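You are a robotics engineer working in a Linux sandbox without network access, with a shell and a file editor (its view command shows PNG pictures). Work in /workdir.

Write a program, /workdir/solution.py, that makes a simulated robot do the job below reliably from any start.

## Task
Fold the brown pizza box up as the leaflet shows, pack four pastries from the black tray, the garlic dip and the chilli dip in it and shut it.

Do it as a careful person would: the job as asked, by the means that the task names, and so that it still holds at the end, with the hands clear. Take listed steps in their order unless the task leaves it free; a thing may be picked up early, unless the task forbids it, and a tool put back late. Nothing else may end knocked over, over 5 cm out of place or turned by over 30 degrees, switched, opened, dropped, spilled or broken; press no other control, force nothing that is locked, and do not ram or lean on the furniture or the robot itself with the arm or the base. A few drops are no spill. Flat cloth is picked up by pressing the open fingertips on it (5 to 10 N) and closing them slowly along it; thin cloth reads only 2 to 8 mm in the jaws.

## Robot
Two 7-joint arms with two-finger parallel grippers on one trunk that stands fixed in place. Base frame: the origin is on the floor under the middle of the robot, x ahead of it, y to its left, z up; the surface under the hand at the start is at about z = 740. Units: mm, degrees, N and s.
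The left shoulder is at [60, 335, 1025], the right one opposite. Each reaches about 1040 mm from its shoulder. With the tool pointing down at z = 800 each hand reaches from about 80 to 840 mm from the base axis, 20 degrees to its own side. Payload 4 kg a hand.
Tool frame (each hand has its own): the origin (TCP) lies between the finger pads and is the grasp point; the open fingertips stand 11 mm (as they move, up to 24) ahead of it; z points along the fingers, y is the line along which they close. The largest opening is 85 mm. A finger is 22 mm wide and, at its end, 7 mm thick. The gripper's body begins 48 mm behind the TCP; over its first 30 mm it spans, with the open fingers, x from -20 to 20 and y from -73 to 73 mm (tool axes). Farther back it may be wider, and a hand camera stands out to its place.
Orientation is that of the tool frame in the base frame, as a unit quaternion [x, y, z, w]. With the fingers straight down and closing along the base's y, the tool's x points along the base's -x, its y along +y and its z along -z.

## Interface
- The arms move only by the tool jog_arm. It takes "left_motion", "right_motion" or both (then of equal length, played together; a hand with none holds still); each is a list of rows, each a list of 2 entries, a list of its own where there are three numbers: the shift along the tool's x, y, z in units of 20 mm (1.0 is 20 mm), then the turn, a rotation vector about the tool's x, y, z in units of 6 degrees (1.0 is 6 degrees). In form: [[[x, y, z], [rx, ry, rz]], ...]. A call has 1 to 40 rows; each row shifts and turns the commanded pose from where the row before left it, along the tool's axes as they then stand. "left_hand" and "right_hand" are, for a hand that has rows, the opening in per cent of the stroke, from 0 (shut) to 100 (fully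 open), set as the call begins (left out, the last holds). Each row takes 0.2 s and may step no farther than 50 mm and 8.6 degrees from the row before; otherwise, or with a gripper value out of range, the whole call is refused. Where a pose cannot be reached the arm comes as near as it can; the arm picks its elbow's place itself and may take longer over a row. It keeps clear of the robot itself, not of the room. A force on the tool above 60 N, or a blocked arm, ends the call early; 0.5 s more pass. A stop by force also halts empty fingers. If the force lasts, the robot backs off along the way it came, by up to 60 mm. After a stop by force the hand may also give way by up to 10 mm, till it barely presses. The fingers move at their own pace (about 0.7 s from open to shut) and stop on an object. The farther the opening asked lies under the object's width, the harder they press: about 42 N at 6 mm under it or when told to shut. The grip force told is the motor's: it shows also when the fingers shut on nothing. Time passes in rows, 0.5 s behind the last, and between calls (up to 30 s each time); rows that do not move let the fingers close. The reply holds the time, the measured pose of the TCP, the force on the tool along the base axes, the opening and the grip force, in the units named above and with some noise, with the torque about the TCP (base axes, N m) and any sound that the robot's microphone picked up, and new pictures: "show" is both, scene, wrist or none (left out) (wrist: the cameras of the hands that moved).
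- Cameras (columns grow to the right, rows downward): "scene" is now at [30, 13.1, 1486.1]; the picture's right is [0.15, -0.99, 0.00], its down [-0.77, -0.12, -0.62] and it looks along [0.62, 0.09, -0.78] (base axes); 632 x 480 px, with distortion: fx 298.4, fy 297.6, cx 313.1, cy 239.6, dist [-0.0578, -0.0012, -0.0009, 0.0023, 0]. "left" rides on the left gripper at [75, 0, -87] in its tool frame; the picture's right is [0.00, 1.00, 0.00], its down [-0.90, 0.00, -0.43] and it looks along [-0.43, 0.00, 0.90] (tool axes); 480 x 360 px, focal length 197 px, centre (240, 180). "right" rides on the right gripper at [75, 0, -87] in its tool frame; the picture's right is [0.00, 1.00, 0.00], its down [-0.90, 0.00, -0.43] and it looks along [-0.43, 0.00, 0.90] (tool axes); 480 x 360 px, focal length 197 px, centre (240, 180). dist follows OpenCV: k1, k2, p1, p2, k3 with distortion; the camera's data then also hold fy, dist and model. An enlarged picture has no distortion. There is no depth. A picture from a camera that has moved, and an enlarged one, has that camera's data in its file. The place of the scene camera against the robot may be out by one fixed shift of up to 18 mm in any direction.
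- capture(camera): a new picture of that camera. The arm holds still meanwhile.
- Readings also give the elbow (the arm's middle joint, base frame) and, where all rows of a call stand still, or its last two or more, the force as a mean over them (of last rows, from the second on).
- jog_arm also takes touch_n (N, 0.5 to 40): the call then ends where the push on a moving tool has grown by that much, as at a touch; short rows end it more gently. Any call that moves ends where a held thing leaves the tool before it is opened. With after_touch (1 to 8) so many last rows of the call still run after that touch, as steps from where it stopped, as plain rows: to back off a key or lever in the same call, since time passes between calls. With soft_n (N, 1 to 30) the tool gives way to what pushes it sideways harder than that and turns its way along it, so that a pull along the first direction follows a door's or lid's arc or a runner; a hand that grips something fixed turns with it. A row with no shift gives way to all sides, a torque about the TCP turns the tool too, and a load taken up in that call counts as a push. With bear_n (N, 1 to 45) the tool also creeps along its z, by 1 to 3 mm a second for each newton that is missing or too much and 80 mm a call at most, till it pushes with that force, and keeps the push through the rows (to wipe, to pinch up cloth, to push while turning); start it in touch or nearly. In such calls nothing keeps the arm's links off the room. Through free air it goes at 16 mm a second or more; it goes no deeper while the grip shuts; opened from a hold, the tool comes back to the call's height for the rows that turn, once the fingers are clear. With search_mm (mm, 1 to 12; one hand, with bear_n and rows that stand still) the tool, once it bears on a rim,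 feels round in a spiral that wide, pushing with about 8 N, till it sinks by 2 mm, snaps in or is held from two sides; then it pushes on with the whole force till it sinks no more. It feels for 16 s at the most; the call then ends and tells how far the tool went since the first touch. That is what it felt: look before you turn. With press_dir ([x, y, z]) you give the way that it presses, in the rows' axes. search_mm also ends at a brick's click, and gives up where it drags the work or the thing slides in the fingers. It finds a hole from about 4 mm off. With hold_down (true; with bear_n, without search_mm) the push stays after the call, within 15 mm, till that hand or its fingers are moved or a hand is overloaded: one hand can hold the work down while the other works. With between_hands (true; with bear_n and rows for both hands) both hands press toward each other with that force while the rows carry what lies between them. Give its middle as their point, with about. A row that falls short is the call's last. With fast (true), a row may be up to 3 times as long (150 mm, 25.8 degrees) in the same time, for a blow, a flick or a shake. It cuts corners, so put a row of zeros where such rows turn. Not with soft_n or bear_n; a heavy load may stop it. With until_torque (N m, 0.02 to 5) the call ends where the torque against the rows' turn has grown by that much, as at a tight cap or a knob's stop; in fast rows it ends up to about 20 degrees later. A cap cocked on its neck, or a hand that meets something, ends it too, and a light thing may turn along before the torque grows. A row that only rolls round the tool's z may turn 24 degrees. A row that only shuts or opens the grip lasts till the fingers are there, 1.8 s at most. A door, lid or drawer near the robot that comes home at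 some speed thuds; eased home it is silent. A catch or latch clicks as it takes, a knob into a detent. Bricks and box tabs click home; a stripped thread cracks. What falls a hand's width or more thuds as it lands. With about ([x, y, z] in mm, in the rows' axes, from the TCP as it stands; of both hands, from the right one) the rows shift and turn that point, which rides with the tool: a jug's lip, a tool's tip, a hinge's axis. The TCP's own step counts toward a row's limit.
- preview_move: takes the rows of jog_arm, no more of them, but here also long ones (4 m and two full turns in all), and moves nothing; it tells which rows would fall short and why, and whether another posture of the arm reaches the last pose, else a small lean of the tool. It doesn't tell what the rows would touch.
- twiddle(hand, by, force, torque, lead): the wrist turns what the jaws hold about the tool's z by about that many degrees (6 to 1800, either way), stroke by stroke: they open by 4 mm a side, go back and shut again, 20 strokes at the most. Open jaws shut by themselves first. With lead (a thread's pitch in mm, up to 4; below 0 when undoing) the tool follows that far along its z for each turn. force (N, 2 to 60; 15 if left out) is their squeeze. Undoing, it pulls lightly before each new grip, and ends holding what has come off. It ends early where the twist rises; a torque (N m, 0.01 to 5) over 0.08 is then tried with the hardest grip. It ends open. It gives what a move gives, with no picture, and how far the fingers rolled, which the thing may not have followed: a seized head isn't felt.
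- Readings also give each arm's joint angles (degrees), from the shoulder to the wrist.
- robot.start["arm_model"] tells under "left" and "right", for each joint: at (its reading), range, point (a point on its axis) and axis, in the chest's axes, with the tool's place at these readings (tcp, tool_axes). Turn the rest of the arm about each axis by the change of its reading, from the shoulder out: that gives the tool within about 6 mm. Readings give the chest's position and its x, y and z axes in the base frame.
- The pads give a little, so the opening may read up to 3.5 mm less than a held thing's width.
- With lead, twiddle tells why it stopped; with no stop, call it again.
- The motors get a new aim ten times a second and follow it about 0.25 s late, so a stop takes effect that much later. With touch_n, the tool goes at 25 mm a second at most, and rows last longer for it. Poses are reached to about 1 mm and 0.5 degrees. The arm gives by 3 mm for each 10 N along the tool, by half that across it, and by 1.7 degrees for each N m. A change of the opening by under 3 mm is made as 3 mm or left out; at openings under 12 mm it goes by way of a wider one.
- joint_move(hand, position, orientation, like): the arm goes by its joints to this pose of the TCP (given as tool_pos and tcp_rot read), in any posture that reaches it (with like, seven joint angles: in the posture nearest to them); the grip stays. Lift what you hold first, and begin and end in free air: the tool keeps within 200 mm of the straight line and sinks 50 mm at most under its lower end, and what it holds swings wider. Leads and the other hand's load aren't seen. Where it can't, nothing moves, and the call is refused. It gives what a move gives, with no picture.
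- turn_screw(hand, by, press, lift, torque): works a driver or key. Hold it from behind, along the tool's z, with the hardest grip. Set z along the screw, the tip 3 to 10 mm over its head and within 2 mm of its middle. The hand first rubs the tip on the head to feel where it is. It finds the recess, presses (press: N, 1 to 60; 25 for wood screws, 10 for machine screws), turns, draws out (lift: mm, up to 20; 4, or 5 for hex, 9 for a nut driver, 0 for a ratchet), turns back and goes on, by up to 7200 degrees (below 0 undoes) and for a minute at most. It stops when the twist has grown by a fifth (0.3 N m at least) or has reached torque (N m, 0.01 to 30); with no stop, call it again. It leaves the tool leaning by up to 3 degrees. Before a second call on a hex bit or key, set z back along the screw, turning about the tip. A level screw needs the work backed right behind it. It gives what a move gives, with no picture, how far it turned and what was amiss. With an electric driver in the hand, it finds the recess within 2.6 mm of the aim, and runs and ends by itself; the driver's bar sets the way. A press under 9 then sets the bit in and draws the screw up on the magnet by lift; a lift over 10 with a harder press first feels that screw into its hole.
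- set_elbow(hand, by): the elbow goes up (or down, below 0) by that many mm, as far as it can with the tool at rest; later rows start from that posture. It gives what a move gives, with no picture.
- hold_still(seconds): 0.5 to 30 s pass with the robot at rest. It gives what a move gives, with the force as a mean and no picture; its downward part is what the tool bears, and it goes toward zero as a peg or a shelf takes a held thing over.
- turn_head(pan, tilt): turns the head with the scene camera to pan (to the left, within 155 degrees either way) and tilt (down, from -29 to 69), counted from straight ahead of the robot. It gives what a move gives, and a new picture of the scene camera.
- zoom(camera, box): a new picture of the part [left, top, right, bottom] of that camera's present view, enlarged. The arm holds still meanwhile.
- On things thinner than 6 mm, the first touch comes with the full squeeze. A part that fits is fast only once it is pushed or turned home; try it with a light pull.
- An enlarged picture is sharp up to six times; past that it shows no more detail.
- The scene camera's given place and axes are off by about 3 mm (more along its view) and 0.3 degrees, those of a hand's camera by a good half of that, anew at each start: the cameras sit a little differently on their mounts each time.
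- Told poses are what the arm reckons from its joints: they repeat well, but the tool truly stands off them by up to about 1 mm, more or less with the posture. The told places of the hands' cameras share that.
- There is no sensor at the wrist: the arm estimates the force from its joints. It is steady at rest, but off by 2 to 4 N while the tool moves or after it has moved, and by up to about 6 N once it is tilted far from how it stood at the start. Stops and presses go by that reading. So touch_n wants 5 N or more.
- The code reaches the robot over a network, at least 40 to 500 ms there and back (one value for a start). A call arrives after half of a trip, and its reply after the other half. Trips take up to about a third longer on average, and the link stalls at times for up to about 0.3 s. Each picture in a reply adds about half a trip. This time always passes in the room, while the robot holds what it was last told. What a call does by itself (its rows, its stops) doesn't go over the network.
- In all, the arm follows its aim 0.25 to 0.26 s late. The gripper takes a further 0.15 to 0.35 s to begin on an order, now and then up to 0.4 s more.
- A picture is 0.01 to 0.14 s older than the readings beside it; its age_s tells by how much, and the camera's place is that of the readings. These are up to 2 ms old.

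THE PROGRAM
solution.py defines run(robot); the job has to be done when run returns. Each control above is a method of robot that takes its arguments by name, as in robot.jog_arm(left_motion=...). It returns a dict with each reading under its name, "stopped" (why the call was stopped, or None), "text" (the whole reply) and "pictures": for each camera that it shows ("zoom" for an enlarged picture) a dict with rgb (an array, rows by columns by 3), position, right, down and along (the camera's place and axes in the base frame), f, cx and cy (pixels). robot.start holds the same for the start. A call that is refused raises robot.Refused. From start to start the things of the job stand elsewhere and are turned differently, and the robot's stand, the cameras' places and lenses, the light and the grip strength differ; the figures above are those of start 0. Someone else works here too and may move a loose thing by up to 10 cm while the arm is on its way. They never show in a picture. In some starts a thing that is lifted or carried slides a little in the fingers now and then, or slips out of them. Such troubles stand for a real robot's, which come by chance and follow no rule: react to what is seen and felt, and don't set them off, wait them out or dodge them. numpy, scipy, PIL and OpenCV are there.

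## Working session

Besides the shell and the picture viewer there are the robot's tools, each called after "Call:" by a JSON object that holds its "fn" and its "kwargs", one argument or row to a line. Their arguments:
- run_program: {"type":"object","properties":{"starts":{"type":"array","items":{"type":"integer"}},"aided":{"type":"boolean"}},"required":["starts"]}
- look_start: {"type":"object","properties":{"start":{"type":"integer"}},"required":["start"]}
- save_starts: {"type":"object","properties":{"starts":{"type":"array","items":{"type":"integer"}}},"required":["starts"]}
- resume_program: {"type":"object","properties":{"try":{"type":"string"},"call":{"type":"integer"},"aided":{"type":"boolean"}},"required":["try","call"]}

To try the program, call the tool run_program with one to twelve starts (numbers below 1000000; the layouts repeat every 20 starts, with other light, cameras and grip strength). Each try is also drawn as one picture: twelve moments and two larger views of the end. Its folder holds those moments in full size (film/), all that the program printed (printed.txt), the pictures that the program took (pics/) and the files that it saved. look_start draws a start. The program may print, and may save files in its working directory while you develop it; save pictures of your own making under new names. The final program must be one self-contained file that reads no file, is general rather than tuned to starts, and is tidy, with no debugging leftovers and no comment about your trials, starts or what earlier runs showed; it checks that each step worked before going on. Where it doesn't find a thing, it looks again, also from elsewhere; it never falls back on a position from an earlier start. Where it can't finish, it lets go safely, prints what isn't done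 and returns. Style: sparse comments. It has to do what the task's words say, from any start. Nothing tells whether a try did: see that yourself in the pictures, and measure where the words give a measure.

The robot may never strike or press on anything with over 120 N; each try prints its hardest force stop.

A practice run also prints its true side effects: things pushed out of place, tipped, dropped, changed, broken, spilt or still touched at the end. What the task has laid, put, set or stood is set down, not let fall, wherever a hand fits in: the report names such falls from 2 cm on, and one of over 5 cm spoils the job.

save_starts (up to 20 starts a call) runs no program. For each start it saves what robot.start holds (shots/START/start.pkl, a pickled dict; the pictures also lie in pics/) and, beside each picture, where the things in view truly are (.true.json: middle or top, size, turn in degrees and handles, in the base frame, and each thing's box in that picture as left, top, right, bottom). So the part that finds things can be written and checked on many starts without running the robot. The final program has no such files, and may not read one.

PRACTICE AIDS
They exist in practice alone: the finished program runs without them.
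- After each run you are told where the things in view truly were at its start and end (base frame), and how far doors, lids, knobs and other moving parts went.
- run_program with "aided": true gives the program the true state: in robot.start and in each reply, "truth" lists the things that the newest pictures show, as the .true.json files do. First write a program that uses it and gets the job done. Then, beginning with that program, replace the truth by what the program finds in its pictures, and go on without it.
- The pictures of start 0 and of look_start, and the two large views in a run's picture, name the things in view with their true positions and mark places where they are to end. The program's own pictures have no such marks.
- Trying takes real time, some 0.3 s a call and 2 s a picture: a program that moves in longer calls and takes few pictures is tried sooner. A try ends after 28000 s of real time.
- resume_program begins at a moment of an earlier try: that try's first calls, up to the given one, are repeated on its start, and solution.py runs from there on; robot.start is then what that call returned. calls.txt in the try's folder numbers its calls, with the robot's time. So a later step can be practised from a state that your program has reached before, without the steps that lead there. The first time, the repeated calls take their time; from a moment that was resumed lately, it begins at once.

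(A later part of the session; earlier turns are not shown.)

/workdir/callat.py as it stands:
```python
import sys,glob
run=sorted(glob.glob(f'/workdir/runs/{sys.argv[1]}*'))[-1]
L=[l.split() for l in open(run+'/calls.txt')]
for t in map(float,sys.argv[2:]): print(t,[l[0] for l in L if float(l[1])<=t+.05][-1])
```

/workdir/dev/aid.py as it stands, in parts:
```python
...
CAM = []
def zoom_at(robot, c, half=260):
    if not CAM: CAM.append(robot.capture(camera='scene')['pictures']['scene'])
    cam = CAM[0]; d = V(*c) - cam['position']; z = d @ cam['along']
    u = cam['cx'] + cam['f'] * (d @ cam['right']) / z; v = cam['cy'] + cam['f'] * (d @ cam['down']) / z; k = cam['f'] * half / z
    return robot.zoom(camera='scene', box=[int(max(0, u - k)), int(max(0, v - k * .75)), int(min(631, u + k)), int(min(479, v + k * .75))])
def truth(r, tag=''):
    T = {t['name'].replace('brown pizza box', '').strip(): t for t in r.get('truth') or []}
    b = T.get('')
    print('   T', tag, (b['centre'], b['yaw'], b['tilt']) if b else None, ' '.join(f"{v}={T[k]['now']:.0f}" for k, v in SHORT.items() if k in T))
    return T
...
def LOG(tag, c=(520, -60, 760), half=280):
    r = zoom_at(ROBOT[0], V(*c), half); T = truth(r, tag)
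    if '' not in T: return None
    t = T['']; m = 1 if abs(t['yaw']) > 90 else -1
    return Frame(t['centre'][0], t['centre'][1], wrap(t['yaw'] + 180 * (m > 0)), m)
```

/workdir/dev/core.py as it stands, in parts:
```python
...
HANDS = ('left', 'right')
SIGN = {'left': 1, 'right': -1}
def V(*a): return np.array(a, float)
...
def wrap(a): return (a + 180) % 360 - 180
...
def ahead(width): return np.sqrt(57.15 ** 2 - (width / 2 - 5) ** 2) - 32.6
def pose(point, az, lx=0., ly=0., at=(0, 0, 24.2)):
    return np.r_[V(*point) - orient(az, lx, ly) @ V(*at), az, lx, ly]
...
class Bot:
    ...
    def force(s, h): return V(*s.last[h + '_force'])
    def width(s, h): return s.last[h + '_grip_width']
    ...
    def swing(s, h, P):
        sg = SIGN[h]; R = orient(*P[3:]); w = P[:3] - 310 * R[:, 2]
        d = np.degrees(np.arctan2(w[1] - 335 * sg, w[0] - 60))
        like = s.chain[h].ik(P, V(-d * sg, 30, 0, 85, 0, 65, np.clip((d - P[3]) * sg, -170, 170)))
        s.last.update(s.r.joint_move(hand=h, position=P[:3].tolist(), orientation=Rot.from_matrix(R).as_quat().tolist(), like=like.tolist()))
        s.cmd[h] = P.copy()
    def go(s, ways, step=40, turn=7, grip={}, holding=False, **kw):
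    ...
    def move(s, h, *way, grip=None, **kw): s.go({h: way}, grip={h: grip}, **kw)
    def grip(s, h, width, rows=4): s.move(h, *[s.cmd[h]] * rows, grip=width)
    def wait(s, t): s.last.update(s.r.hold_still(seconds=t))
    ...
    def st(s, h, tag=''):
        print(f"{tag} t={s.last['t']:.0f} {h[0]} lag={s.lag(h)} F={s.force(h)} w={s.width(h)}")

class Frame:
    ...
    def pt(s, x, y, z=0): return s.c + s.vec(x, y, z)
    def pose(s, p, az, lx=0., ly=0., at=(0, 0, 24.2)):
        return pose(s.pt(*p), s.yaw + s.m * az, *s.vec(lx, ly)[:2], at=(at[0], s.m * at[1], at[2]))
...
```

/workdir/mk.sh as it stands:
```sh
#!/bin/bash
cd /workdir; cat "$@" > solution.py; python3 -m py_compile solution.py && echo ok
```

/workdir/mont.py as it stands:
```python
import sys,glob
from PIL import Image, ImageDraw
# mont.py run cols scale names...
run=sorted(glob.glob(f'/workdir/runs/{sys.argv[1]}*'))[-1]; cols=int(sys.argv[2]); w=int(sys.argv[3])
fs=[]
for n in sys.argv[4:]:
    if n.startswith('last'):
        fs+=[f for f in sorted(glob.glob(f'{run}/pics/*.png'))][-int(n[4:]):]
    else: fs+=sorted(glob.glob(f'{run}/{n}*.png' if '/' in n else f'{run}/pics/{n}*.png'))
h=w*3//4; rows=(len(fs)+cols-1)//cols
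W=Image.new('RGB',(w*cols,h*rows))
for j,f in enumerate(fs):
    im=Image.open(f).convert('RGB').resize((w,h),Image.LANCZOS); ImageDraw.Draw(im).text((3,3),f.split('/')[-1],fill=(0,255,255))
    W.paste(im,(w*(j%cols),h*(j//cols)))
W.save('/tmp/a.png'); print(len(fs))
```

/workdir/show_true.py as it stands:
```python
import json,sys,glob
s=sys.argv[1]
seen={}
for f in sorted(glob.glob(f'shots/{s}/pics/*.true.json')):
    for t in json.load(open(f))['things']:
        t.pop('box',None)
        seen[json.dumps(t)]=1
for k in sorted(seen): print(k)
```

View /tmp/a.png

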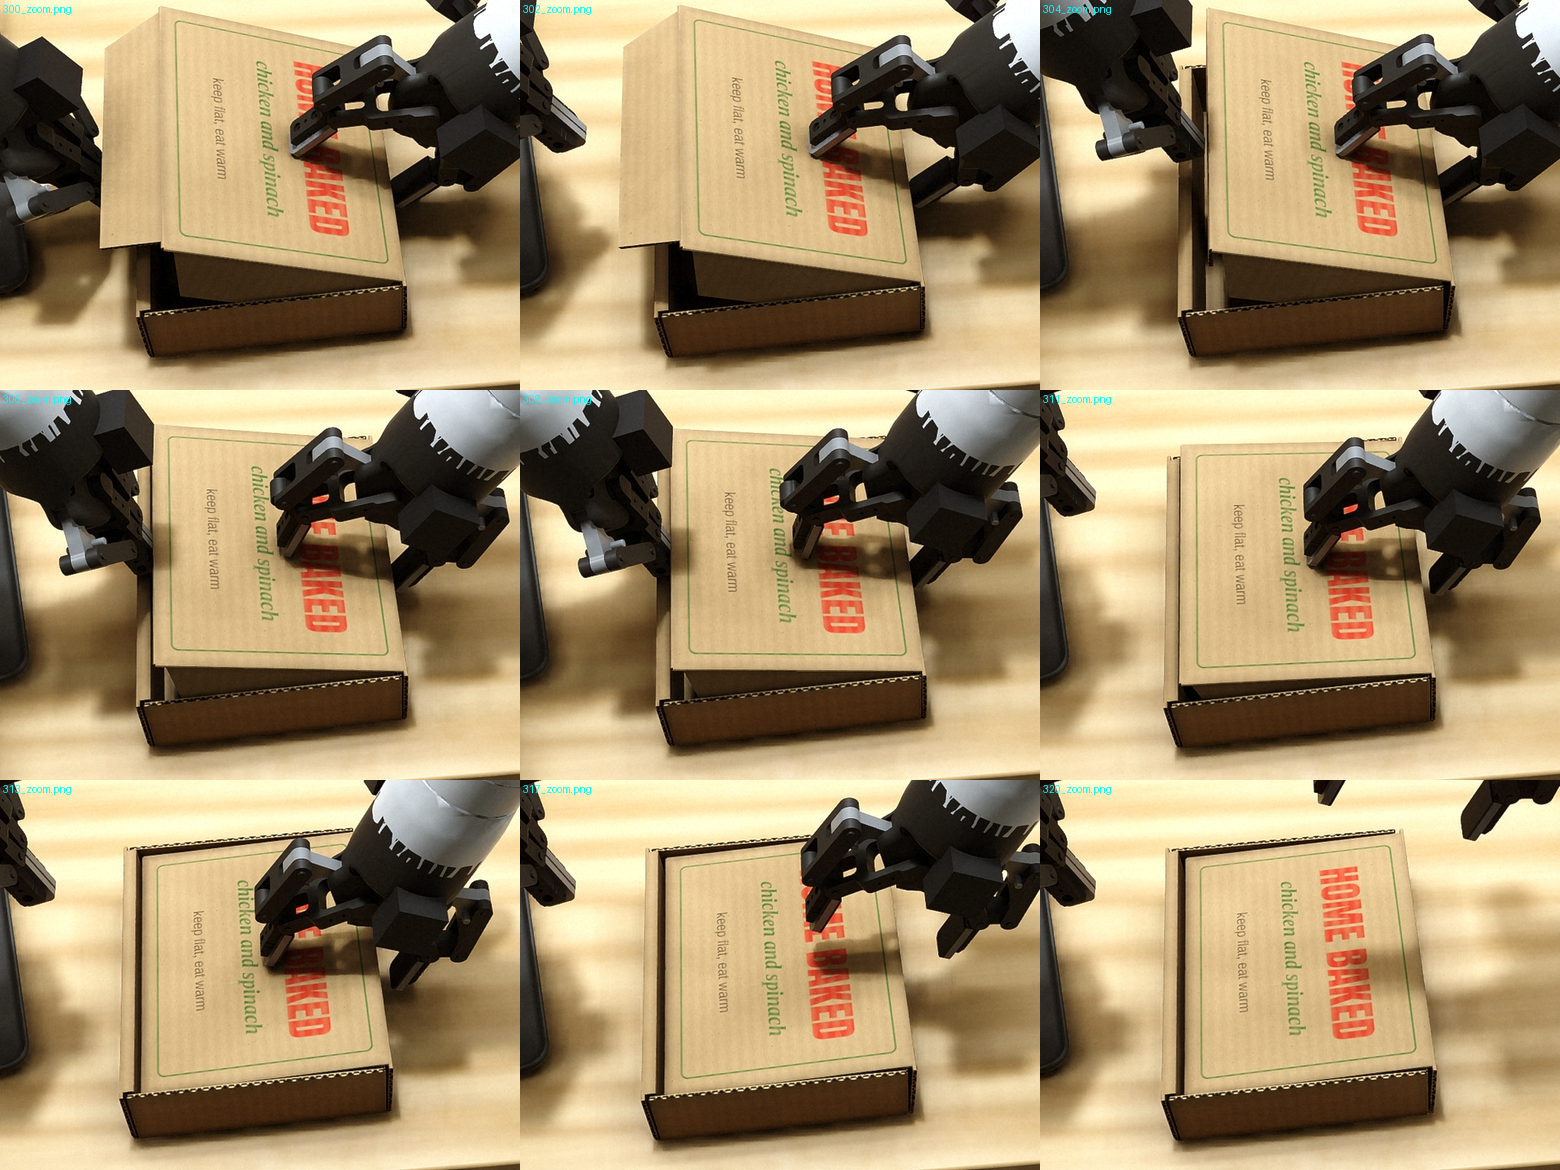

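```bash
cd /workdir
python3 callat.py 030 508.1; for s in 18 14 19; do python3 show_true.py $s | grep -v "moves"; done
cat > dev/m.py <<'E'
import pickle
def main(robot):
    b = Bot(robot); F, K = HANDS
    B = LOG('start')
    ps = [(529, 268, -83), (595, 281, -80), (662, 295, -77), (729, 308, -74)]
    for i, (x, y, yaw) in enumerate(ps[:3]):
        az = yaw + 180 - 180 * (i == 2)
        def at(z, w=36): return pose((x, y, z), az, at=(0, 0, ahead(w)))
        b.move(F, at(860), grip=54)
        if i == 0: robot.capture(camera='left'); robot.zoom(camera='left', box=[120, 60, 360, 240])
        b.move(F, at(790)); b.move(F, at(748), step=10, show='wrist'); b.st(F, 'down')
        for w in ((40, 36, 33), (38, 35, 32, 29), (40, 34))[i]:
            b.grip(F, w, 2); print('   w', w, b.width(F), b.last['left_finger_force'])
        b.move(F, at(790), step=10, show='wrist'); print('   lifted', b.width(F), b.last['left_finger_force'])
        b.wait(2); print('   later', b.width(F), b.last['left_finger_force'], b.force(F))
        r = zoom_at(robot, V(x, y, 770), 90); print([(t['centre'], t['size'], t['tilt']) for t in r['truth'] if t['name'] == 'pastry'])
        b.move(F, at(748.5), step=10); b.grip(F, 50); b.move(F, at(800))
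    print('T', b.last['t'])
E
./mk.sh dev/core.py dev/aid.py dev/stages.py dev/m.py
```

```text
508.1 244
{"name": "brown pizza box inside", "top": [454.0, -76.0, 743.0], "size": [176.0, 126.0], "yaw": -5.0}
{"name": "brown pizza box", "centre": [454.0, -78.0, 741.0], "size": [203.0, 163.0, 3.0], "yaw": -5.0, "tilt": 0, "foot_top_z": [740.0, 743.0]}
{"name": "chilli dip", "centre": [529.0, -352.0, 756.0], "size": [44.0, 44.0, 25.0], "yaw": 115.0, "tilt": 0, "foot_top_z": [744.0, 769.0]}
{"name": "garlic dip", "centre": [447.0, -390.0, 756.0], "size": [44.0, 44.0, 25.0], "yaw": 115.0, "tilt": 0, "foot_top_z": [744.0, 769.0]}
{"name": "pastry", "centre": [417.0, 380.0, 755.0], "size": [66.0, 36.0, 23.0], "yaw": 108.0, "tilt": 0, "foot_top_z": [744.0, 767.0]}
{"name": "pastry", "centre": [483.0, 396.0, 755.0], "size": [66.0, 36.0, 23.0], "yaw": 105.0, "tilt": 0, "foot_top_z": [744.0, 767.0]}
{"name": "pastry", "centre": [549.0, 413.0, 755.0], "size": [66.0, 36.0, 23.0], "yaw": 102.0, "tilt": 0, "foot_top_z": [744.0, 767.0]}
{"name": "pastry", "centre": [615.0, 429.0, 755.0], "size": [66.0, 36.0, 23.0], "yaw": 99.0, "tilt": 0, "foot_top_z": [744.0, 767.0]}
{"name": "brown pizza box inside", "top": [533.0, -51.0, 743.0], "size": [176.0, 126.0], "yaw": 174.0}
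{"name": "brown pizza box", "centre": [533.0, -49.0, 741.0], "size": [203.0, 163.0, 3.0], "yaw": 174.0, "tilt": 0, "foot_top_z": [740.0, 743.0]}
{"name": "chilli dip", "centre": [438.0, -565.0, 756.0], "size": [44.0, 44.0, 25.0], "yaw": -39.0, "tilt": 0, "foot_top_z": [744.0, 769.0]}
{"name": "garlic dip", "centre": [495.0, -495.0, 756.0], "size": [44.0, 44.0, 25.0], "yaw": -39.0, "tilt": 0, "foot_top_z": [744.0, 769.0]}
{"name": "pastry", "centre": [421.0, 268.0, 755.0], "size": [66.0, 36.0, 23.0], "yaw": -98.0, "tilt": 0, "foot_top_z": [744.0, 767.0]}
{"name": "pastry", "centre": [489.0, 265.0, 755.0], "size": [66.0, 36.0, 23.0], "yaw": -95.0, "tilt": 0, "foot_top_z": [744.0, 767.0]}
{"name": "pastry", "centre": [557.0, 261.0, 755.0], "size": [66.0, 36.0, 23.0], "yaw": -92.0, "tilt": 0, "foot_top_z": [744.0, 767.0]}
{"name": "pastry", "centre": [624.0, 257.0, 755.0], "size": [66.0, 36.0, 23.0], "yaw": -89.0, "tilt": 0, "foot_top_z": [744.0, 767.0]}
{"name": "brown pizza box inside", "top": [546.0, 5.0, 743.0], "size": [176.0, 126.0], "yaw": 164.0}
{"name": "brown pizza box", "centre": [547.0, 7.0, 741.0], "size": [203.0, 163.0, 3.0], "yaw": 164.0, "tilt": 0, "foot_top_z": [740.0, 743.0]}
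{"name": "chilli dip", "centre": [461.0, -432.0, 756.0], "size": [44.0, 44.0, 25.0], "yaw": -164.0, "tilt": 0, "foot_top_z": [744.0, 769.0]}
{"name": "garlic dip", "centre": [486.0, -518.0, 756.0], "size": [44.0, 44.0, 25.0], "yaw": -164.0, "tilt": 0, "foot_top_z": [744.0, 769.0]}
{"name": "pastry", "centre": [432.0, 323.0, 755.0], "size": [66.0, 36.0, 23.0], "yaw": -110.0, "tilt": 0, "foot_top_z": [744.0, 767.0]}
{"name": "pastry", "centre": [497.0, 305.0, 755.0], "size": [66.0, 36.0, 23.0], "yaw": -107.0, "tilt": 0, "foot_top_z": [744.0, 767.0]}
{"name": "pastry", "centre": [563.0, 287.0, 755.0], "size": [66.0, 36.0, 23.0], "yaw": -104.0, "tilt": 0, "foot_top_z": [744.0, 767.0]}
{"name": "pastry", "centre": [628.0, 269.0, 755.0], "size": [66.0, 36.0, 23.0], "yaw": -101.0, "tilt": 0, "foot_top_z": [744.0, 767.0]}
ok
```

Call:
{"fn": "resume_program", "kwargs": {
  "try": "030_start11",
  "call": 244,
  "aided": true
}}

```text
start 11: the program ran to its end; ended at 570 s after 41 calls; force stops 0; side effects: none; picture: runs/031_start11/film.png
truly, at the start (base frame, mm): brown pizza box middle [572.0, -33.0, 741.0], turned -180.0 degrees; pastry middle [529.0, 268.0, 755.0], turned -83.0 degrees; brown pizza box inside top [572.0, -35.0, 743.0], turned -180.0 degrees; pastry middle [729.0, 308.0, 755.0], turned -74.0 degrees; pastry middle [595.0, 281.0, 755.0], turned -80.0 degrees; pastry middle [662.0, 295.0, 755.0], turned -77.0 degrees; garlic dip middle [500.0, -458.0, 756.0], turned 68.0 degrees; chilli dip middle [584.0, -491.0, 756.0], turned 68.0 degrees; brown pizza box inner wall middle [571.0, 132.0, 741.0], turned to -0.0 degrees (shut 90.0, open 0.0); brown pizza box wall top middle [571.0, 103.0, 741.0], turned to -0.0 degrees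 (shut 90.0, open 0.0); black tray middle [629.0, 288.0, 745.0], turned -78.0 degrees; brown pizza box right front ear middle [444.0, 74.0, 741.0], turned to -0.0 degrees (shut 90.0, open 0.0); brown pizza box front wall middle [571.0, 74.0, 741.0], turned to -0.0 degrees (shut 90.0, open 0.0); brown pizza box right back ear middle [446.0, -141.0, 741.0], turned to 0.0 degrees (shut 90.0, open 0.0); brown pizza box right lid wing middle [457.0, -246.0, 741.0], turned to 0.0 degrees (shut 90.0, open 0.0); brown pizza box left front ear middle [698.0, 75.0, 741.0], turned to -0.0 degrees (shut 90.0, open 0.0)
truly, at the end (base frame, mm): brown pizza box middle [538.0, 38.0, 741.0], turned -180.0 degrees; pastry middle [529.0, 268.0, 755.0], turned -84.0 degrees; brown pizza box inside top [538.0, 37.0, 743.0], turned -180.0 degrees; pastry middle [595.0, 281.0, 755.0], turned -80.0 degrees; pastry middle [662.0, 296.0, 755.0], turned -77.0 degrees; pastry middle [729.0, 308.0, 755.0], turned -74.0 degrees; garlic dip middle [500.0, -458.0, 756.0], turned 68.0 degrees; chilli dip middle [584.0, -491.0, 756.0], turned 68.0 degrees; brown pizza box lid flap middle [539.0, -163.0, 922.0], turned to 50.2 degrees (shut 90.0, open 0.0); black tray middle [629.0, 288.0, 745.0], turned -78.0 degrees; brown pizza box lid middle [539.0, -125.0, 839.0], turned to 12.3 degrees (shut 90.0, open 0.0); brown pizza box right lid wing middle [441.0, -111.0, 853.0], turned to 88.0 degrees (shut 90.0, open 0.0); brown pizza box left lid wing middle [636.0, -110.0, 853.0], turned to 89.8 degrees (shut 90.0, open 0.0); brown pizza box wall top middle [537.0, 117.0, 793.0], turned to 86.6 degrees (shut 90.0, open 0.0); brown pizza box front wall middle [537.0, 120.0, 767.0], turned to 89.5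 degrees (shut 90.0, open 0.0); brown pizza box inner wall middle [537.0, 113.0, 768.0], turned to 92.6 degrees (shut 90.0, open 0.0)
truly, parts that move: brown pizza box inner wall turns from 90 (shut) to 0 (open) degrees: -0 at the start, -0 to 93.8 on the way, 92.6 at the end; brown pizza box wall top turns from 90 (shut) to 0 (open) degrees: -0 at the start, -0 to 86.9 on the way, 86.6 at the end; brown pizza box right front ear turns from 90 (shut) to 0 (open) degrees: -0 at the start, -0 to -0 on the way, -0 at the end; brown pizza box front wall turns from 90 (shut) to 0 (open) degrees: -0 at the start, -0 to 89.9 on the way, 89.5 at the end; brown pizza box right back ear turns from 90 (shut) to 0 (open) degrees: 0 at the start, 0 to 87.2 on the way, 87.2 at the end; brown pizza box right lid wing turns from 90 (shut) to 0 (open) degrees: 0 at the start, 0 to 148.5 on the way, 88 at the end; brown pizza box left front ear turns from 90 (shut) to 0 (open) degrees: -0 at the start, -0 to -0 on the way, -0 at the end; brown pizza box lid turns from 90 (shut) to 0 (open) degrees: 0.1 at the start, -0.5 to 28.5 on the way, 12.3 at the end
   T start ([538.0, 38.0, 741.0], -180.0, 0) Rs=90 Ls=90 fw=90 wt=87 iw=93 lid=12 flap=50 Rw=88
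down t=515 l lag=[ 0.8 -0.3  0.2] F=[-0.5 -0.2  1.2] w=54.3
   w 40 40.3 0.0
   w 36 36.4 0.1
   w 33 33.3 2.5
   lifted 33.3 3.2
   later 33.3 2.8 [-0.1 -1.3  2.1]
[([530.0, 268.0, 798.0], [66.0, 36.0, 23.0], 0), ([729.0, 308.0, 755.0], [66.0, 36.0, 23.0], 0), ([595.0, 281.0, 755.0], [66.0, 36.0, 23.0], 0), ([662.0, 295.0, 755.0], [66.0, 36.0, 23.0], 0)]
down t=532 l lag=[ 0.3 -0.4  0.2] F=[-1.6 -0.2 -0.1] w=54.9
   w 38 37.7 0.1
   w 35 35.1 0.4
   w 32 32.8 2.9
   w 29 31.2 5.6
   lifted 31.2 5.9
   later 31.2 6.1 [-0.2 -0.4 -1.7]
[([529.0, 268.0, 755.0], [66.0, 36.0, 23.0], 0), ([596.0, 281.0, 797.0], [66.0, 36.0, 23.0], 0), ([729.0, 308.0, 755.0], [66.0, 36.0, 23.0], 0), ([662.0, 295.0, 755.0], [66.0, 36.0, 23.0], 0)]
down t=556 l lag=[ 0.8 -0.8 -0.5] F=[-1.4 -0.7  0.8] w=54.3
   w 40 40.3 0.1
   >> stopped in row 2 (left hand): the held thing left the tool; the commanded pose is now the measured one
   w 34 34.8 0.7
   lifted 34.8 0.8
   later 34.8 0.9 [-0.6 -1.2  0.6]
[([529.0, 268.0, 755.0], [66.0, 36.0, 23.0], 0), ([595.0, 281.0, 755.0], [66.0, 36.0, 23.0], 0), ([662.0, 296.0, 798.0], [66.0, 36.0, 23.0], 0), ([729.0, 308.0, 755.0], [66.0, 36.0, 23.0], 0)]
T 569.6
```

```bash
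cd /workdir; ls runs/031_start11/pics/*.png | tail -14; python3 mont.py 031 4 400 last12
```

```text
runs/031_start11/pics/295_scene.png
runs/031_start11/pics/296_zoom.png
runs/031_start11/pics/298_left.png
runs/031_start11/pics/299_zoom.png
runs/031_start11/pics/301_left.png
runs/031_start11/pics/305_left.png
runs/031_start11/pics/307_zoom.png
runs/031_start11/pics/313_left.png
runs/031_start11/pics/319_left.png
runs/031_start11/pics/321_zoom.png
runs/031_start11/pics/327_left.png
runs/031_start11/pics/331_left.png
runs/031_start11/pics/334_zoom.png
12
```

View /tmp/a.png

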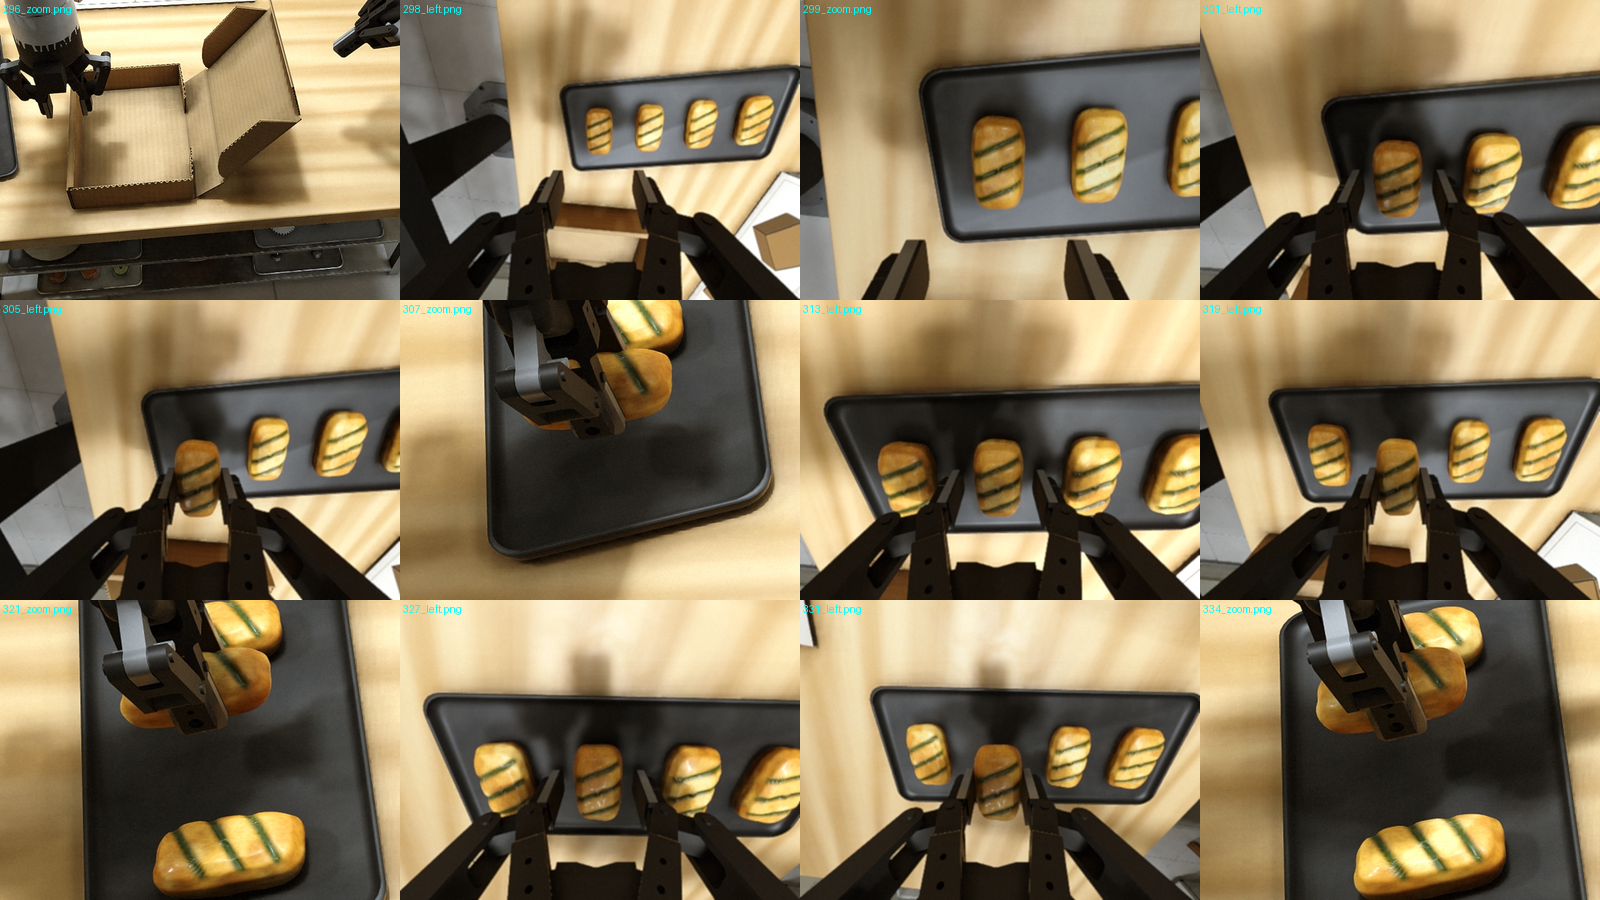

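```bash
cd /workdir
cat > dev/m.py <<'E'
import pickle
def main(robot):
    b = Bot(robot); D = {}
    def keep(k, r, cam): D[k] = dict(r['pictures'][cam], truth=r.get('truth'))
    order = sorted(HANDS, key=lambda h: -SIGN[h] * b.cmd[h][1])
    for h in order: b.swing(h, V(330, 520 * SIGN[h], 1080, 0, 0, 0))
    r = robot.turn_head(pan=0, tilt=55); keep('scene', r, 'scene'); CAM.append(r['pictures']['scene'])
    T = truth(r); t = T['']; m = 1 if abs(t['yaw']) > 90 else -1
    B = Frame(*t['centre'][:2], wrap(t['yaw'] + 180 * (m > 0)), m); c = B.pt(0, -70)
    keep('zoom', zoom_at(robot, c, 330), 'zoom')
    keep('zl', zoom_at(robot, V(520, 400, 740), 330), 'zoom'); keep('zr', zoom_at(robot, V(520, -430, 740), 330), 'zoom')
    for az in (0, 180):
        b.go({h: [V(min(c[0], 560), c[1] + 130 * SIGN[h], 1050, -az * SIGN[h], 0, 0)] for h in HANDS}, grip={h: 85 for h in HANDS}, step=48, turn=8.4)
        for h in HANDS:
            mid = 240 + (-65 if (h == 'left') == (az == 180) else 65)
            keep(f'{h}{az}', robot.zoom(camera=h, box=[mid - 160, 0, mid + 160, 240]), 'zoom')
    pickle.dump(D, open('survey.pkl', 'wb'))
    print('T', b.last['t'])
E
./mk.sh dev/core.py dev/aid.py dev/stages.py dev/m.py; nproc
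```

```text
ok
2
```

Call:
{"fn": "run_program", "kwargs": {
  "starts": [0,4,9,18],
  "aided": true
}}

```text
start 0: the program ran to its end; ended at 27 s after 12 calls; force stops 0; side effects: none; picture: runs/032_start0/film.png
truly, at the start (base frame, mm): brown pizza box middle [574.0, 121.0, 741.0], turned 174.0 degrees; pastry middle [723.0, 478.0, 755.0], turned 80.0 degrees; brown pizza box inside top [573.0, 119.0, 743.0], turned 174.0 degrees; pastry middle [587.0, 491.0, 755.0], turned 86.0 degrees; pastry middle [655.0, 485.0, 755.0], turned 83.0 degrees; pastry middle [519.0, 498.0, 755.0], turned 89.0 degrees; garlic dip middle [555.0, -332.0, 756.0], turned 104.0 degrees; chilli dip middle [642.0, -311.0, 756.0], turned 104.0 degrees; black tray middle [621.0, 488.0, 745.0], turned 85.0 degrees; brown pizza box right back ear middle [437.0, 27.0, 741.0], turned to 0.0 degrees (shut 90.0, open 0.0); brown pizza box right lid wing middle [436.0, -79.0, 741.0], turned to 0.0 degrees (shut 90.0, open 0.0); brown pizza box inner wall middle [590.0, 285.0, 741.0], turned to -0.0 degrees (shut 90.0, open 0.0); brown pizza box right side middle [447.0, 134.0, 741.0], turned to 0.0 degrees (shut 90.0, open 0.0); brown pizza box wall top middle [587.0, 256.0, 741.0], turned to -0.0 degrees (shut 90.0, open 0.0); brown pizza box back wall middle [563.0, 14.0, 741.0], turned to -0.0 degrees (shut 90.0, open 0.0); brown pizza box lid middle [553.0, -87.0, 741.0], turned to 0.0 degrees (shut 90.0, open 0.0)
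truly, at the end (base frame, mm): brown pizza box middle [574.0, 121.0, 741.0], turned 174.0 degrees; pastry middle [723.0, 478.0, 755.0], turned 80.0 degrees; brown pizza box inside top [573.0, 119.0, 743.0], turned 174.0 degrees; pastry middle [587.0, 491.0, 755.0], turned 86.0 degrees; pastry middle [655.0, 485.0, 755.0], turned 83.0 degrees; pastry middle [519.0, 498.0, 755.0], turned 89.0 degrees; garlic dip middle [555.0, -332.0, 756.0], turned 104.0 degrees; chilli dip middle [642.0, -311.0, 756.0], turned 104.0 degrees; brown pizza box lid middle [553.0, -87.0, 741.0], turned to 0.0 degrees (shut 90.0, open 0.0); brown pizza box front wall middle [584.0, 228.0, 741.0], turned to -0.0 degrees (shut 90.0, open 0.0); brown pizza box wall top middle [587.0, 256.0, 741.0], turned to -0.0 degrees (shut 90.0, open 0.0); brown pizza box back wall middle [563.0, 14.0, 741.0], turned to -0.0 degrees (shut 90.0, open 0.0); brown pizza box inner wall middle [590.0, 285.0, 741.0], turned to -0.0 degrees (shut 90.0, open 0.0); brown pizza box lid flap middle [543.0, -184.0, 741.0], turned to 0.0 degrees (shut 90.0, open 0.0); brown pizza box left lid wing middle [669.0, -102.0, 741.0], turned to 0.0 degrees (shut 90.0, open 0.0); brown pizza box right front ear middle [458.0, 241.0, 741.0], turned to -0.0 degrees (shut 90.0, open 0.0)
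truly, parts that move: brown pizza box right back ear turns from 90 (shut) to 0 (open) degrees: 0 at the start, 0 to 0 on the way, 0 at the end; brown pizza box right lid wing turns from 90 (shut) to 0 (open) degrees: 0 at the start, 0 to 0 on the way, 0 at the end; brown pizza box inner wall turns from 90 (shut) to 0 (open) degrees: -0 at the start, -0 to -0 on the way, -0 at the end; brown pizza box right side turns from 90 (shut) to 0 (open) degrees: 0 at the start, 0 to 0 on the way, 0 at the end; brown pizza box wall top turns from 90 (shut) to 0 (open) degrees: -0 at the start, -0 to -0 on the way, -0 at the end; brown pizza box back wall turns from 90 (shut) to 0 (open) degrees: -0 at the start, -0 to -0 on the way, -0 at the end; brown pizza box lid turns from 90 (shut) to 0 (open) degrees: 0 at the start, 0 to 0 on the way, 0 at the end; brown pizza box lid flap turns from 90 (shut) to 0 (open) degrees: 0 at the start, 0 to 0 on the way, 0 at the end
   T  ([574.0, 121.0, 741.0], 174.0, 0) 
T 26.4

start 4: the program ran to its end; ended at 28 s after 12 calls; force stops 0; side effects: none; picture: runs/032_start4/film.png
truly, at the start (base frame, mm): brown pizza box middle [380.0, 108.0, 741.0], turned 177.0 degrees; pastry middle [428.0, 487.0, 755.0], turned 165.0 degrees; brown pizza box inside top [380.0, 106.0, 743.0], turned 177.0 degrees; pastry middle [443.0, 554.0, 755.0], turned 162.0 degrees; pastry middle [413.0, 421.0, 755.0], turned 168.0 degrees; pastry middle [398.0, 355.0, 755.0], turned 171.0 degrees; garlic dip middle [468.0, -324.0, 756.0], turned -17.0 degrees; chilli dip middle [442.0, -410.0, 756.0], turned -17.0 degrees; black tray middle [421.0, 454.0, 745.0], turned 167.0 degrees; brown pizza box back wall middle [375.0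, 0.0, 741.0], turned to -0.0 degrees (shut 90.0, open 0.0); brown pizza box lid middle [370.0, -102.0, 741.0], turned to 0.0 degrees (shut 90.0, open 0.0); brown pizza box left back ear middle [502.0, -5.0, 741.0], turned to 0.0 degrees (shut 90.0, open 0.0); brown pizza box right back ear middle [248.0, 7.0, 741.0], turned to 0.0 degrees (shut 90.0, open 0.0); brown pizza box left lid wing middle [486.0, -110.0, 741.0], turned to 0.0 degrees (shut 90.0, open 0.0); brown pizza box right lid wing middle [253.0, -99.0, 741.0], turned to 0.0 degrees (shut 90.0, open 0.0); brown pizza box left side middle [507.0, 102.0, 741.0], turned to 0.0 degrees (shut 90.0, open 0.0)
truly, at the end (base frame, mm): brown pizza box middle [380.0, 108.0, 741.0], turned 177.0 degrees; pastry middle [428.0, 487.0, 755.0], turned 165.0 degrees; brown pizza box inside top [380.0, 106.0, 743.0], turned 177.0 degrees; pastry middle [443.0, 554.0, 755.0], turned 162.0 degrees; pastry middle [413.0, 421.0, 755.0], turned 168.0 degrees; pastry middle [398.0, 355.0, 755.0], turned 171.0 degrees; garlic dip middle [468.0, -324.0, 756.0], turned -17.0 degrees; chilli dip middle [442.0, -410.0, 756.0], turned -17.0 degrees; brown pizza box lid middle [370.0, -102.0, 741.0], turned to 0.0 degrees (shut 90.0, open 0.0); brown pizza box front wall middle [385.0, 215.0, 741.0], turned to -0.0 degrees (shut 90.0, open 0.0); brown pizza box wall top middle [386.0, 244.0, 741.0], turned to -0.0 degrees (shut 90.0, open 0.0); brown pizza box back wall middle [375.0, 0.0, 741.0], turned to -0.0 degrees (shut 90.0, open 0.0); brown pizza box inner wall middle [387.0, 272.0, 741.0], turned to -0.0 degrees (shut 90.0, open 0.0); brown pizza box lid flap middle [366.0, -199.0, 741.0], turned to 0.0 degrees (shut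 90.0, open 0.0); brown pizza box left lid wing middle [486.0, -110.0, 741.0], turned to 0.0 degrees (shut 90.0, open 0.0); brown pizza box right lid wing middle [253.0, -99.0, 741.0], turned to 0.0 degrees (shut 90.0, open 0.0)
truly, parts that move: brown pizza box back wall turns from 90 (shut) to 0 (open) degrees: -0 at the start, -0 to -0 on the way, -0 at the end; brown pizza box lid turns from 90 (shut) to 0 (open) degrees: 0 at the start, 0 to 0 on the way, 0 at the end; brown pizza box left back ear turns from 90 (shut) to 0 (open) degrees: 0 at the start, 0 to 0 on the way, 0 at the end; brown pizza box right back ear turns from 90 (shut) to 0 (open) degrees: 0 at the start, 0 to 0 on the way, 0 at the end; brown pizza box left lid wing turns from 90 (shut) to 0 (open) degrees: 0 at the start, 0 to 0 on the way, 0 at the end; brown pizza box right lid wing turns from 90 (shut) to 0 (open) degrees: 0 at the start, 0 to 0 on the way, 0 at the end; brown pizza box left side turns from 90 (shut) to 0 (open) degrees: 0 at the start, 0 to 0 on the way, 0 at the end; brown pizza box inner wall turns from 90 (shut) to 0 (open) degrees: -0 at the start, -0 to -0 on the way, -0 at the end
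   T  ([380.0, 108.0, 741.0], 177.0, 0) wt=-0 iw=-0
T 27.2

start 9: the program ran to its end; ended at 28 s after 12 calls; force stops 0; side effects: none; picture: runs/032_start9/film.png
truly, at the start (base frame, mm): brown pizza box middle [380.0, 114.0, 741.0], turned -178.0 degrees; pastry middle [503.0, 427.0, 755.0], turned -88.0 degrees; brown pizza box inside top [380.0, 112.0, 743.0], turned -178.0 degrees; pastry middle [299.0, 433.0, 755.0], turned -97.0 degrees; pastry middle [367.0, 431.0, 755.0], turned -94.0 degrees; pastry middle [435.0, 429.0, 755.0], turned -91.0 degrees; garlic dip middle [491.0, -279.0, 756.0], turned -47.0 degrees; chilli dip middle [426.0, -341.0, 756.0], turned -47.0 degrees; brown pizza box back wall middle [384.0, 6.0, 741.0], turned to -0.0 degrees (shut 90.0, open 0.0); brown pizza box lid middle [388.0, -96.0, 741.0], turned to 0.0 degrees (shut 90.0, open 0.0); brown pizza box right back ear middle [257.0, 2.0, 741.0], turned to 0.0 degrees (shut 90.0, open 0.0); brown pizza box right lid wing middle [271.0, -103.0, 741.0], turned to 0.0 degrees (shut 90.0, open 0.0); brown pizza box left back ear middle [511.0, 11.0, 741.0], turned to 0.0 degrees (shut 90.0, open 0.0); brown pizza box left lid wing middle [504.0, -95.0, 741.0], turned to 0.0 degrees (shut 90.0, open 0.0); brown pizza box lid flap middle [391.0, -193.0, 741.0], turned to 0.0 degrees (shut 90.0, open 0.0); black tray middle [401.0, 430.0, 745.0], turned -92.0 degrees
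truly, at the end (base frame, mm): brown pizza box middle [380.0, 114.0, 741.0], turned -178.0 degrees; pastry middle [503.0, 427.0, 755.0], turned -88.0 degrees; brown pizza box inside top [380.0, 112.0, 743.0], turned -178.0 degrees; pastry middle [299.0, 433.0, 755.0], turned -97.0 degrees; pastry middle [367.0, 431.0, 755.0], turned -94.0 degrees; pastry middle [435.0, 429.0, 755.0], turned -91.0 degrees; garlic dip middle [491.0, -279.0, 756.0], turned -47.0 degrees; chilli dip middle [426.0, -341.0, 756.0], turned -47.0 degrees; brown pizza box lid middle [388.0, -96.0, 741.0], turned to 0.0 degrees (shut 90.0, open 0.0); brown pizza box front wall middle [376.0, 221.0, 741.0], turned to -0.0 degrees (shut 90.0, open 0.0); brown pizza box wall top middle [375.0, 250.0, 741.0], turned to -0.0 degrees (shut 90.0, open 0.0); brown pizza box back wall middle [384.0, 6.0, 741.0], turned to -0.0 degrees (shut 90.0, open 0.0); brown pizza box inner wall middle [374.0, 278.0, 741.0], turned to -0.0 degrees (shut 90.0, open 0.0); brown pizza box lid flap middle [391.0, -193.0, 741.0], turned to 0.0 degrees (shut 90.0, open 0.0); brown pizza box right lid wing middle [271.0, -103.0, 741.0], turned to 0.0 degrees (shut 90.0, open 0.0); brown pizza box left lid wing middle [504.0, -95.0, 741.0], turned to 0.0 degrees (shut 90.0, open 0.0)
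truly, parts that move: brown pizza box back wall turns from 90 (shut) to 0 (open) degrees: -0 at the start, -0 to -0 on the way, -0 at the end; brown pizza box lid turns from 90 (shut) to 0 (open) degrees: 0 at the start, 0 to 0 on the way, 0 at the end; brown pizza box right back ear turns from 90 (shut) to 0 (open) degrees: 0 at the start, 0 to 0 on the way, 0 at the end; brown pizza box right lid wing turns from 90 (shut) to 0 (open) degrees: 0 at the start, 0 to 0 on the way, 0 at the end; brown pizza box left back ear turns from 90 (shut) to 0 (open) degrees: 0 at the start, 0 to 0 on the way, 0 at the end; brown pizza box left lid wing turns from 90 (shut) to 0 (open) degrees: 0 at the start, 0 to 0 on the way, 0 at the end; brown pizza box lid flap turns from 90 (shut) to 0 (open) degrees: 0 at the start, 0 to 0 on the way, 0 at the end; brown pizza box right side turns from 90 (shut) to 0 (open) degrees: 0 at the start, 0 to 0 on the way, 0 at the end
   T  ([380.0, 114.0, 741.0], -178.0, 0) wt=-0 iw=-0
T 27.1

start 18: the program ran to its end; ended at 27 s after 12 calls; force stops 0; side effects: none; picture: runs/032_start18/film.png
truly, at the start (base frame, mm): brown pizza box middle [454.0, -78.0, 741.0], turned -5.0 degrees; pastry middle [417.0, 380.0, 755.0], turned 108.0 degrees; brown pizza box inside top [454.0, -76.0, 743.0], turned -5.0 degrees; pastry middle [615.0, 429.0, 755.0], turned 99.0 degrees; pastry middle [549.0, 413.0, 755.0], turned 102.0 degrees; pastry middle [483.0, 396.0, 755.0], turned 105.0 degrees; garlic dip middle [447.0, -390.0, 756.0], turned 115.0 degrees; chilli dip middle [529.0, -352.0, 756.0], turned 115.0 degrees; brown pizza box front wall middle [444.0, -185.0, 741.0], turned to -0.0 degrees (shut 90.0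, open 0.0); brown pizza box wall top middle [441.0, -213.0, 741.0], turned to -0.0 degrees (shut 90.0, open 0.0); brown pizza box back wall middle [464.0, 29.0, 741.0], turned to -0.0 degrees (shut 90.0, open 0.0); brown pizza box left side middle [327.0, -66.0, 741.0], turned to 0.0 degrees (shut 90.0, open 0.0); brown pizza box right side middle [580.0, -89.0, 741.0], turned to 0.0 degrees (shut 90.0, open 0.0); brown pizza box inner wall middle [439.0, -242.0, 741.0], turned to -0.0 degrees (shut 90.0, open 0.0); brown pizza box lid flap middle [482.0, 228.0, 741.0], turned to 0.0 degrees (shut 90.0, open 0.0); brown pizza box left front ear middle [317.0, -173.0, 741.0], turned to -0.0 degrees (shut 90.0, open 0.0)
truly, at the end (base frame, mm): brown pizza box middle [454.0, -78.0, 741.0], turned -5.0 degrees; pastry middle [417.0, 380.0, 755.0], turned 108.0 degrees; brown pizza box inside top [454.0, -76.0, 743.0], turned -5.0 degrees; pastry middle [615.0, 429.0, 755.0], turned 99.0 degrees; pastry middle [549.0, 413.0, 755.0], turned 102.0 degrees; pastry middle [483.0, 396.0, 755.0], turned 105.0 degrees; garlic dip middle [447.0, -390.0, 756.0], turned 115.0 degrees; chilli dip middle [529.0, -352.0, 756.0], turned 115.0 degrees; brown pizza box lid middle [473.0, 131.0, 741.0], turned to 0.0 degrees (shut 90.0, open 0.0); brown pizza box front wall middle [444.0, -185.0, 741.0], turned to -0.0 degrees (shut 90.0, open 0.0); brown pizza box wall top middle [441.0, -213.0, 741.0], turned to -0.0 degrees (shut 90.0, open 0.0); brown pizza box back wall middle [464.0, 29.0, 741.0], turned to -0.0 degrees (shut 90.0, open 0.0); brown pizza box left lid wing middle [357.0, 145.0, 741.0], turned to 0.0 degrees (shut 90.0, open 0.0); brown pizza box inner wall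 middle [439.0, -242.0, 741.0], turned to -0.0 degrees (shut 90.0, open 0.0); brown pizza box lid flap middle [482.0, 228.0, 741.0], turned to 0.0 degrees (shut 90.0, open 0.0); brown pizza box right front ear middle [570.0, -197.0, 741.0], turned to -0.0 degrees (shut 90.0, open 0.0)
truly, parts that move: brown pizza box front wall turns from 90 (shut) to 0 (open) degrees: -0 at the start, -0 to -0 on the way, -0 at the end; brown pizza box wall top turns from 90 (shut) to 0 (open) degrees: -0 at the start, -0 to -0 on the way, -0 at the end; brown pizza box back wall turns from 90 (shut) to 0 (open) degrees: -0 at the start, -0 to -0 on the way, -0 at the end; brown pizza box left side turns from 90 (shut) to 0 (open) degrees: 0 at the start, 0 to 0 on the way, 0 at the end; brown pizza box right side turns from 90 (shut) to 0 (open) degrees: 0 at the start, 0 to 0 on the way, 0 at the end; brown pizza box inner wall turns from 90 (shut) to 0 (open) degrees: -0 at the start, -0 to -0 on the way, -0 at the end; brown pizza box lid flap turns from 90 (shut) to 0 (open) degrees: 0 at the start, 0 to 0 on the way, 0 at the end; brown pizza box left front ear turns from 90 (shut) to 0 (open) degrees: -0 at the start, -0 to -0 on the way, -0 at the end
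   T  ([454.0, -78.0, 741.0], -5.0, 0) 
T 26.8
```

```bash
cd /workdir; ls runs | tail -4; ls runs/032*
```

```text
032_start0
032_start18
032_start4
032_start9
runs/032_start0:
calls.txt
film
film.png
pics
printed.txt
solution.py
survey.pkl

runs/032_start18:
calls.txt
film
film.png
pics
printed.txt
solution.py
survey.pkl

runs/032_start4:
calls.txt
film
film.png
pics
printed.txt
solution.py
survey.pkl

runs/032_start9:
calls.txt
film
film.png
pics
printed.txt
solution.py
survey.pkl
```

```bash
cd /workdir; cat > /tmp/v.py <<'E'
import pickle,glob,cv2,numpy as np,sys
rows=[]
for f in sorted(glob.glob('/workdir/runs/032*/survey.pkl')):
    D=pickle.load(open(f,'rb'))
    rows.append(np.hstack([cv2.resize(D[k]['rgb'],(480,360),interpolation=cv2.INTER_AREA) for k in ('scene','zoom','left0','right180')]))
    print({k:(v['rgb'].shape,round(v['f'])) for k,v in D.items()}, D['zoom'].keys())
cv2.imwrite('/tmp/a.png',np.vstack(rows)[...,::-1])
E
python3 /tmp/v.py | head -1
```

```text
{'scene': ((480, 632, 3), 298), 'zoom': ((479, 632, 3), 865), 'zl': ((479, 632, 3), 799), 'zr': ((479, 632, 3), 808), 'left0': ((360, 480, 3), 296), 'right0': ((360, 480, 3), 296), 'left180': ((360, 480, 3), 296), 'right180': ((360, 480, 3), 296)} dict_keys(['position', 'right', 'down', 'along', 'f', 'cx', 'cy', 'age_s', 'rgb', 'truth'])
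```

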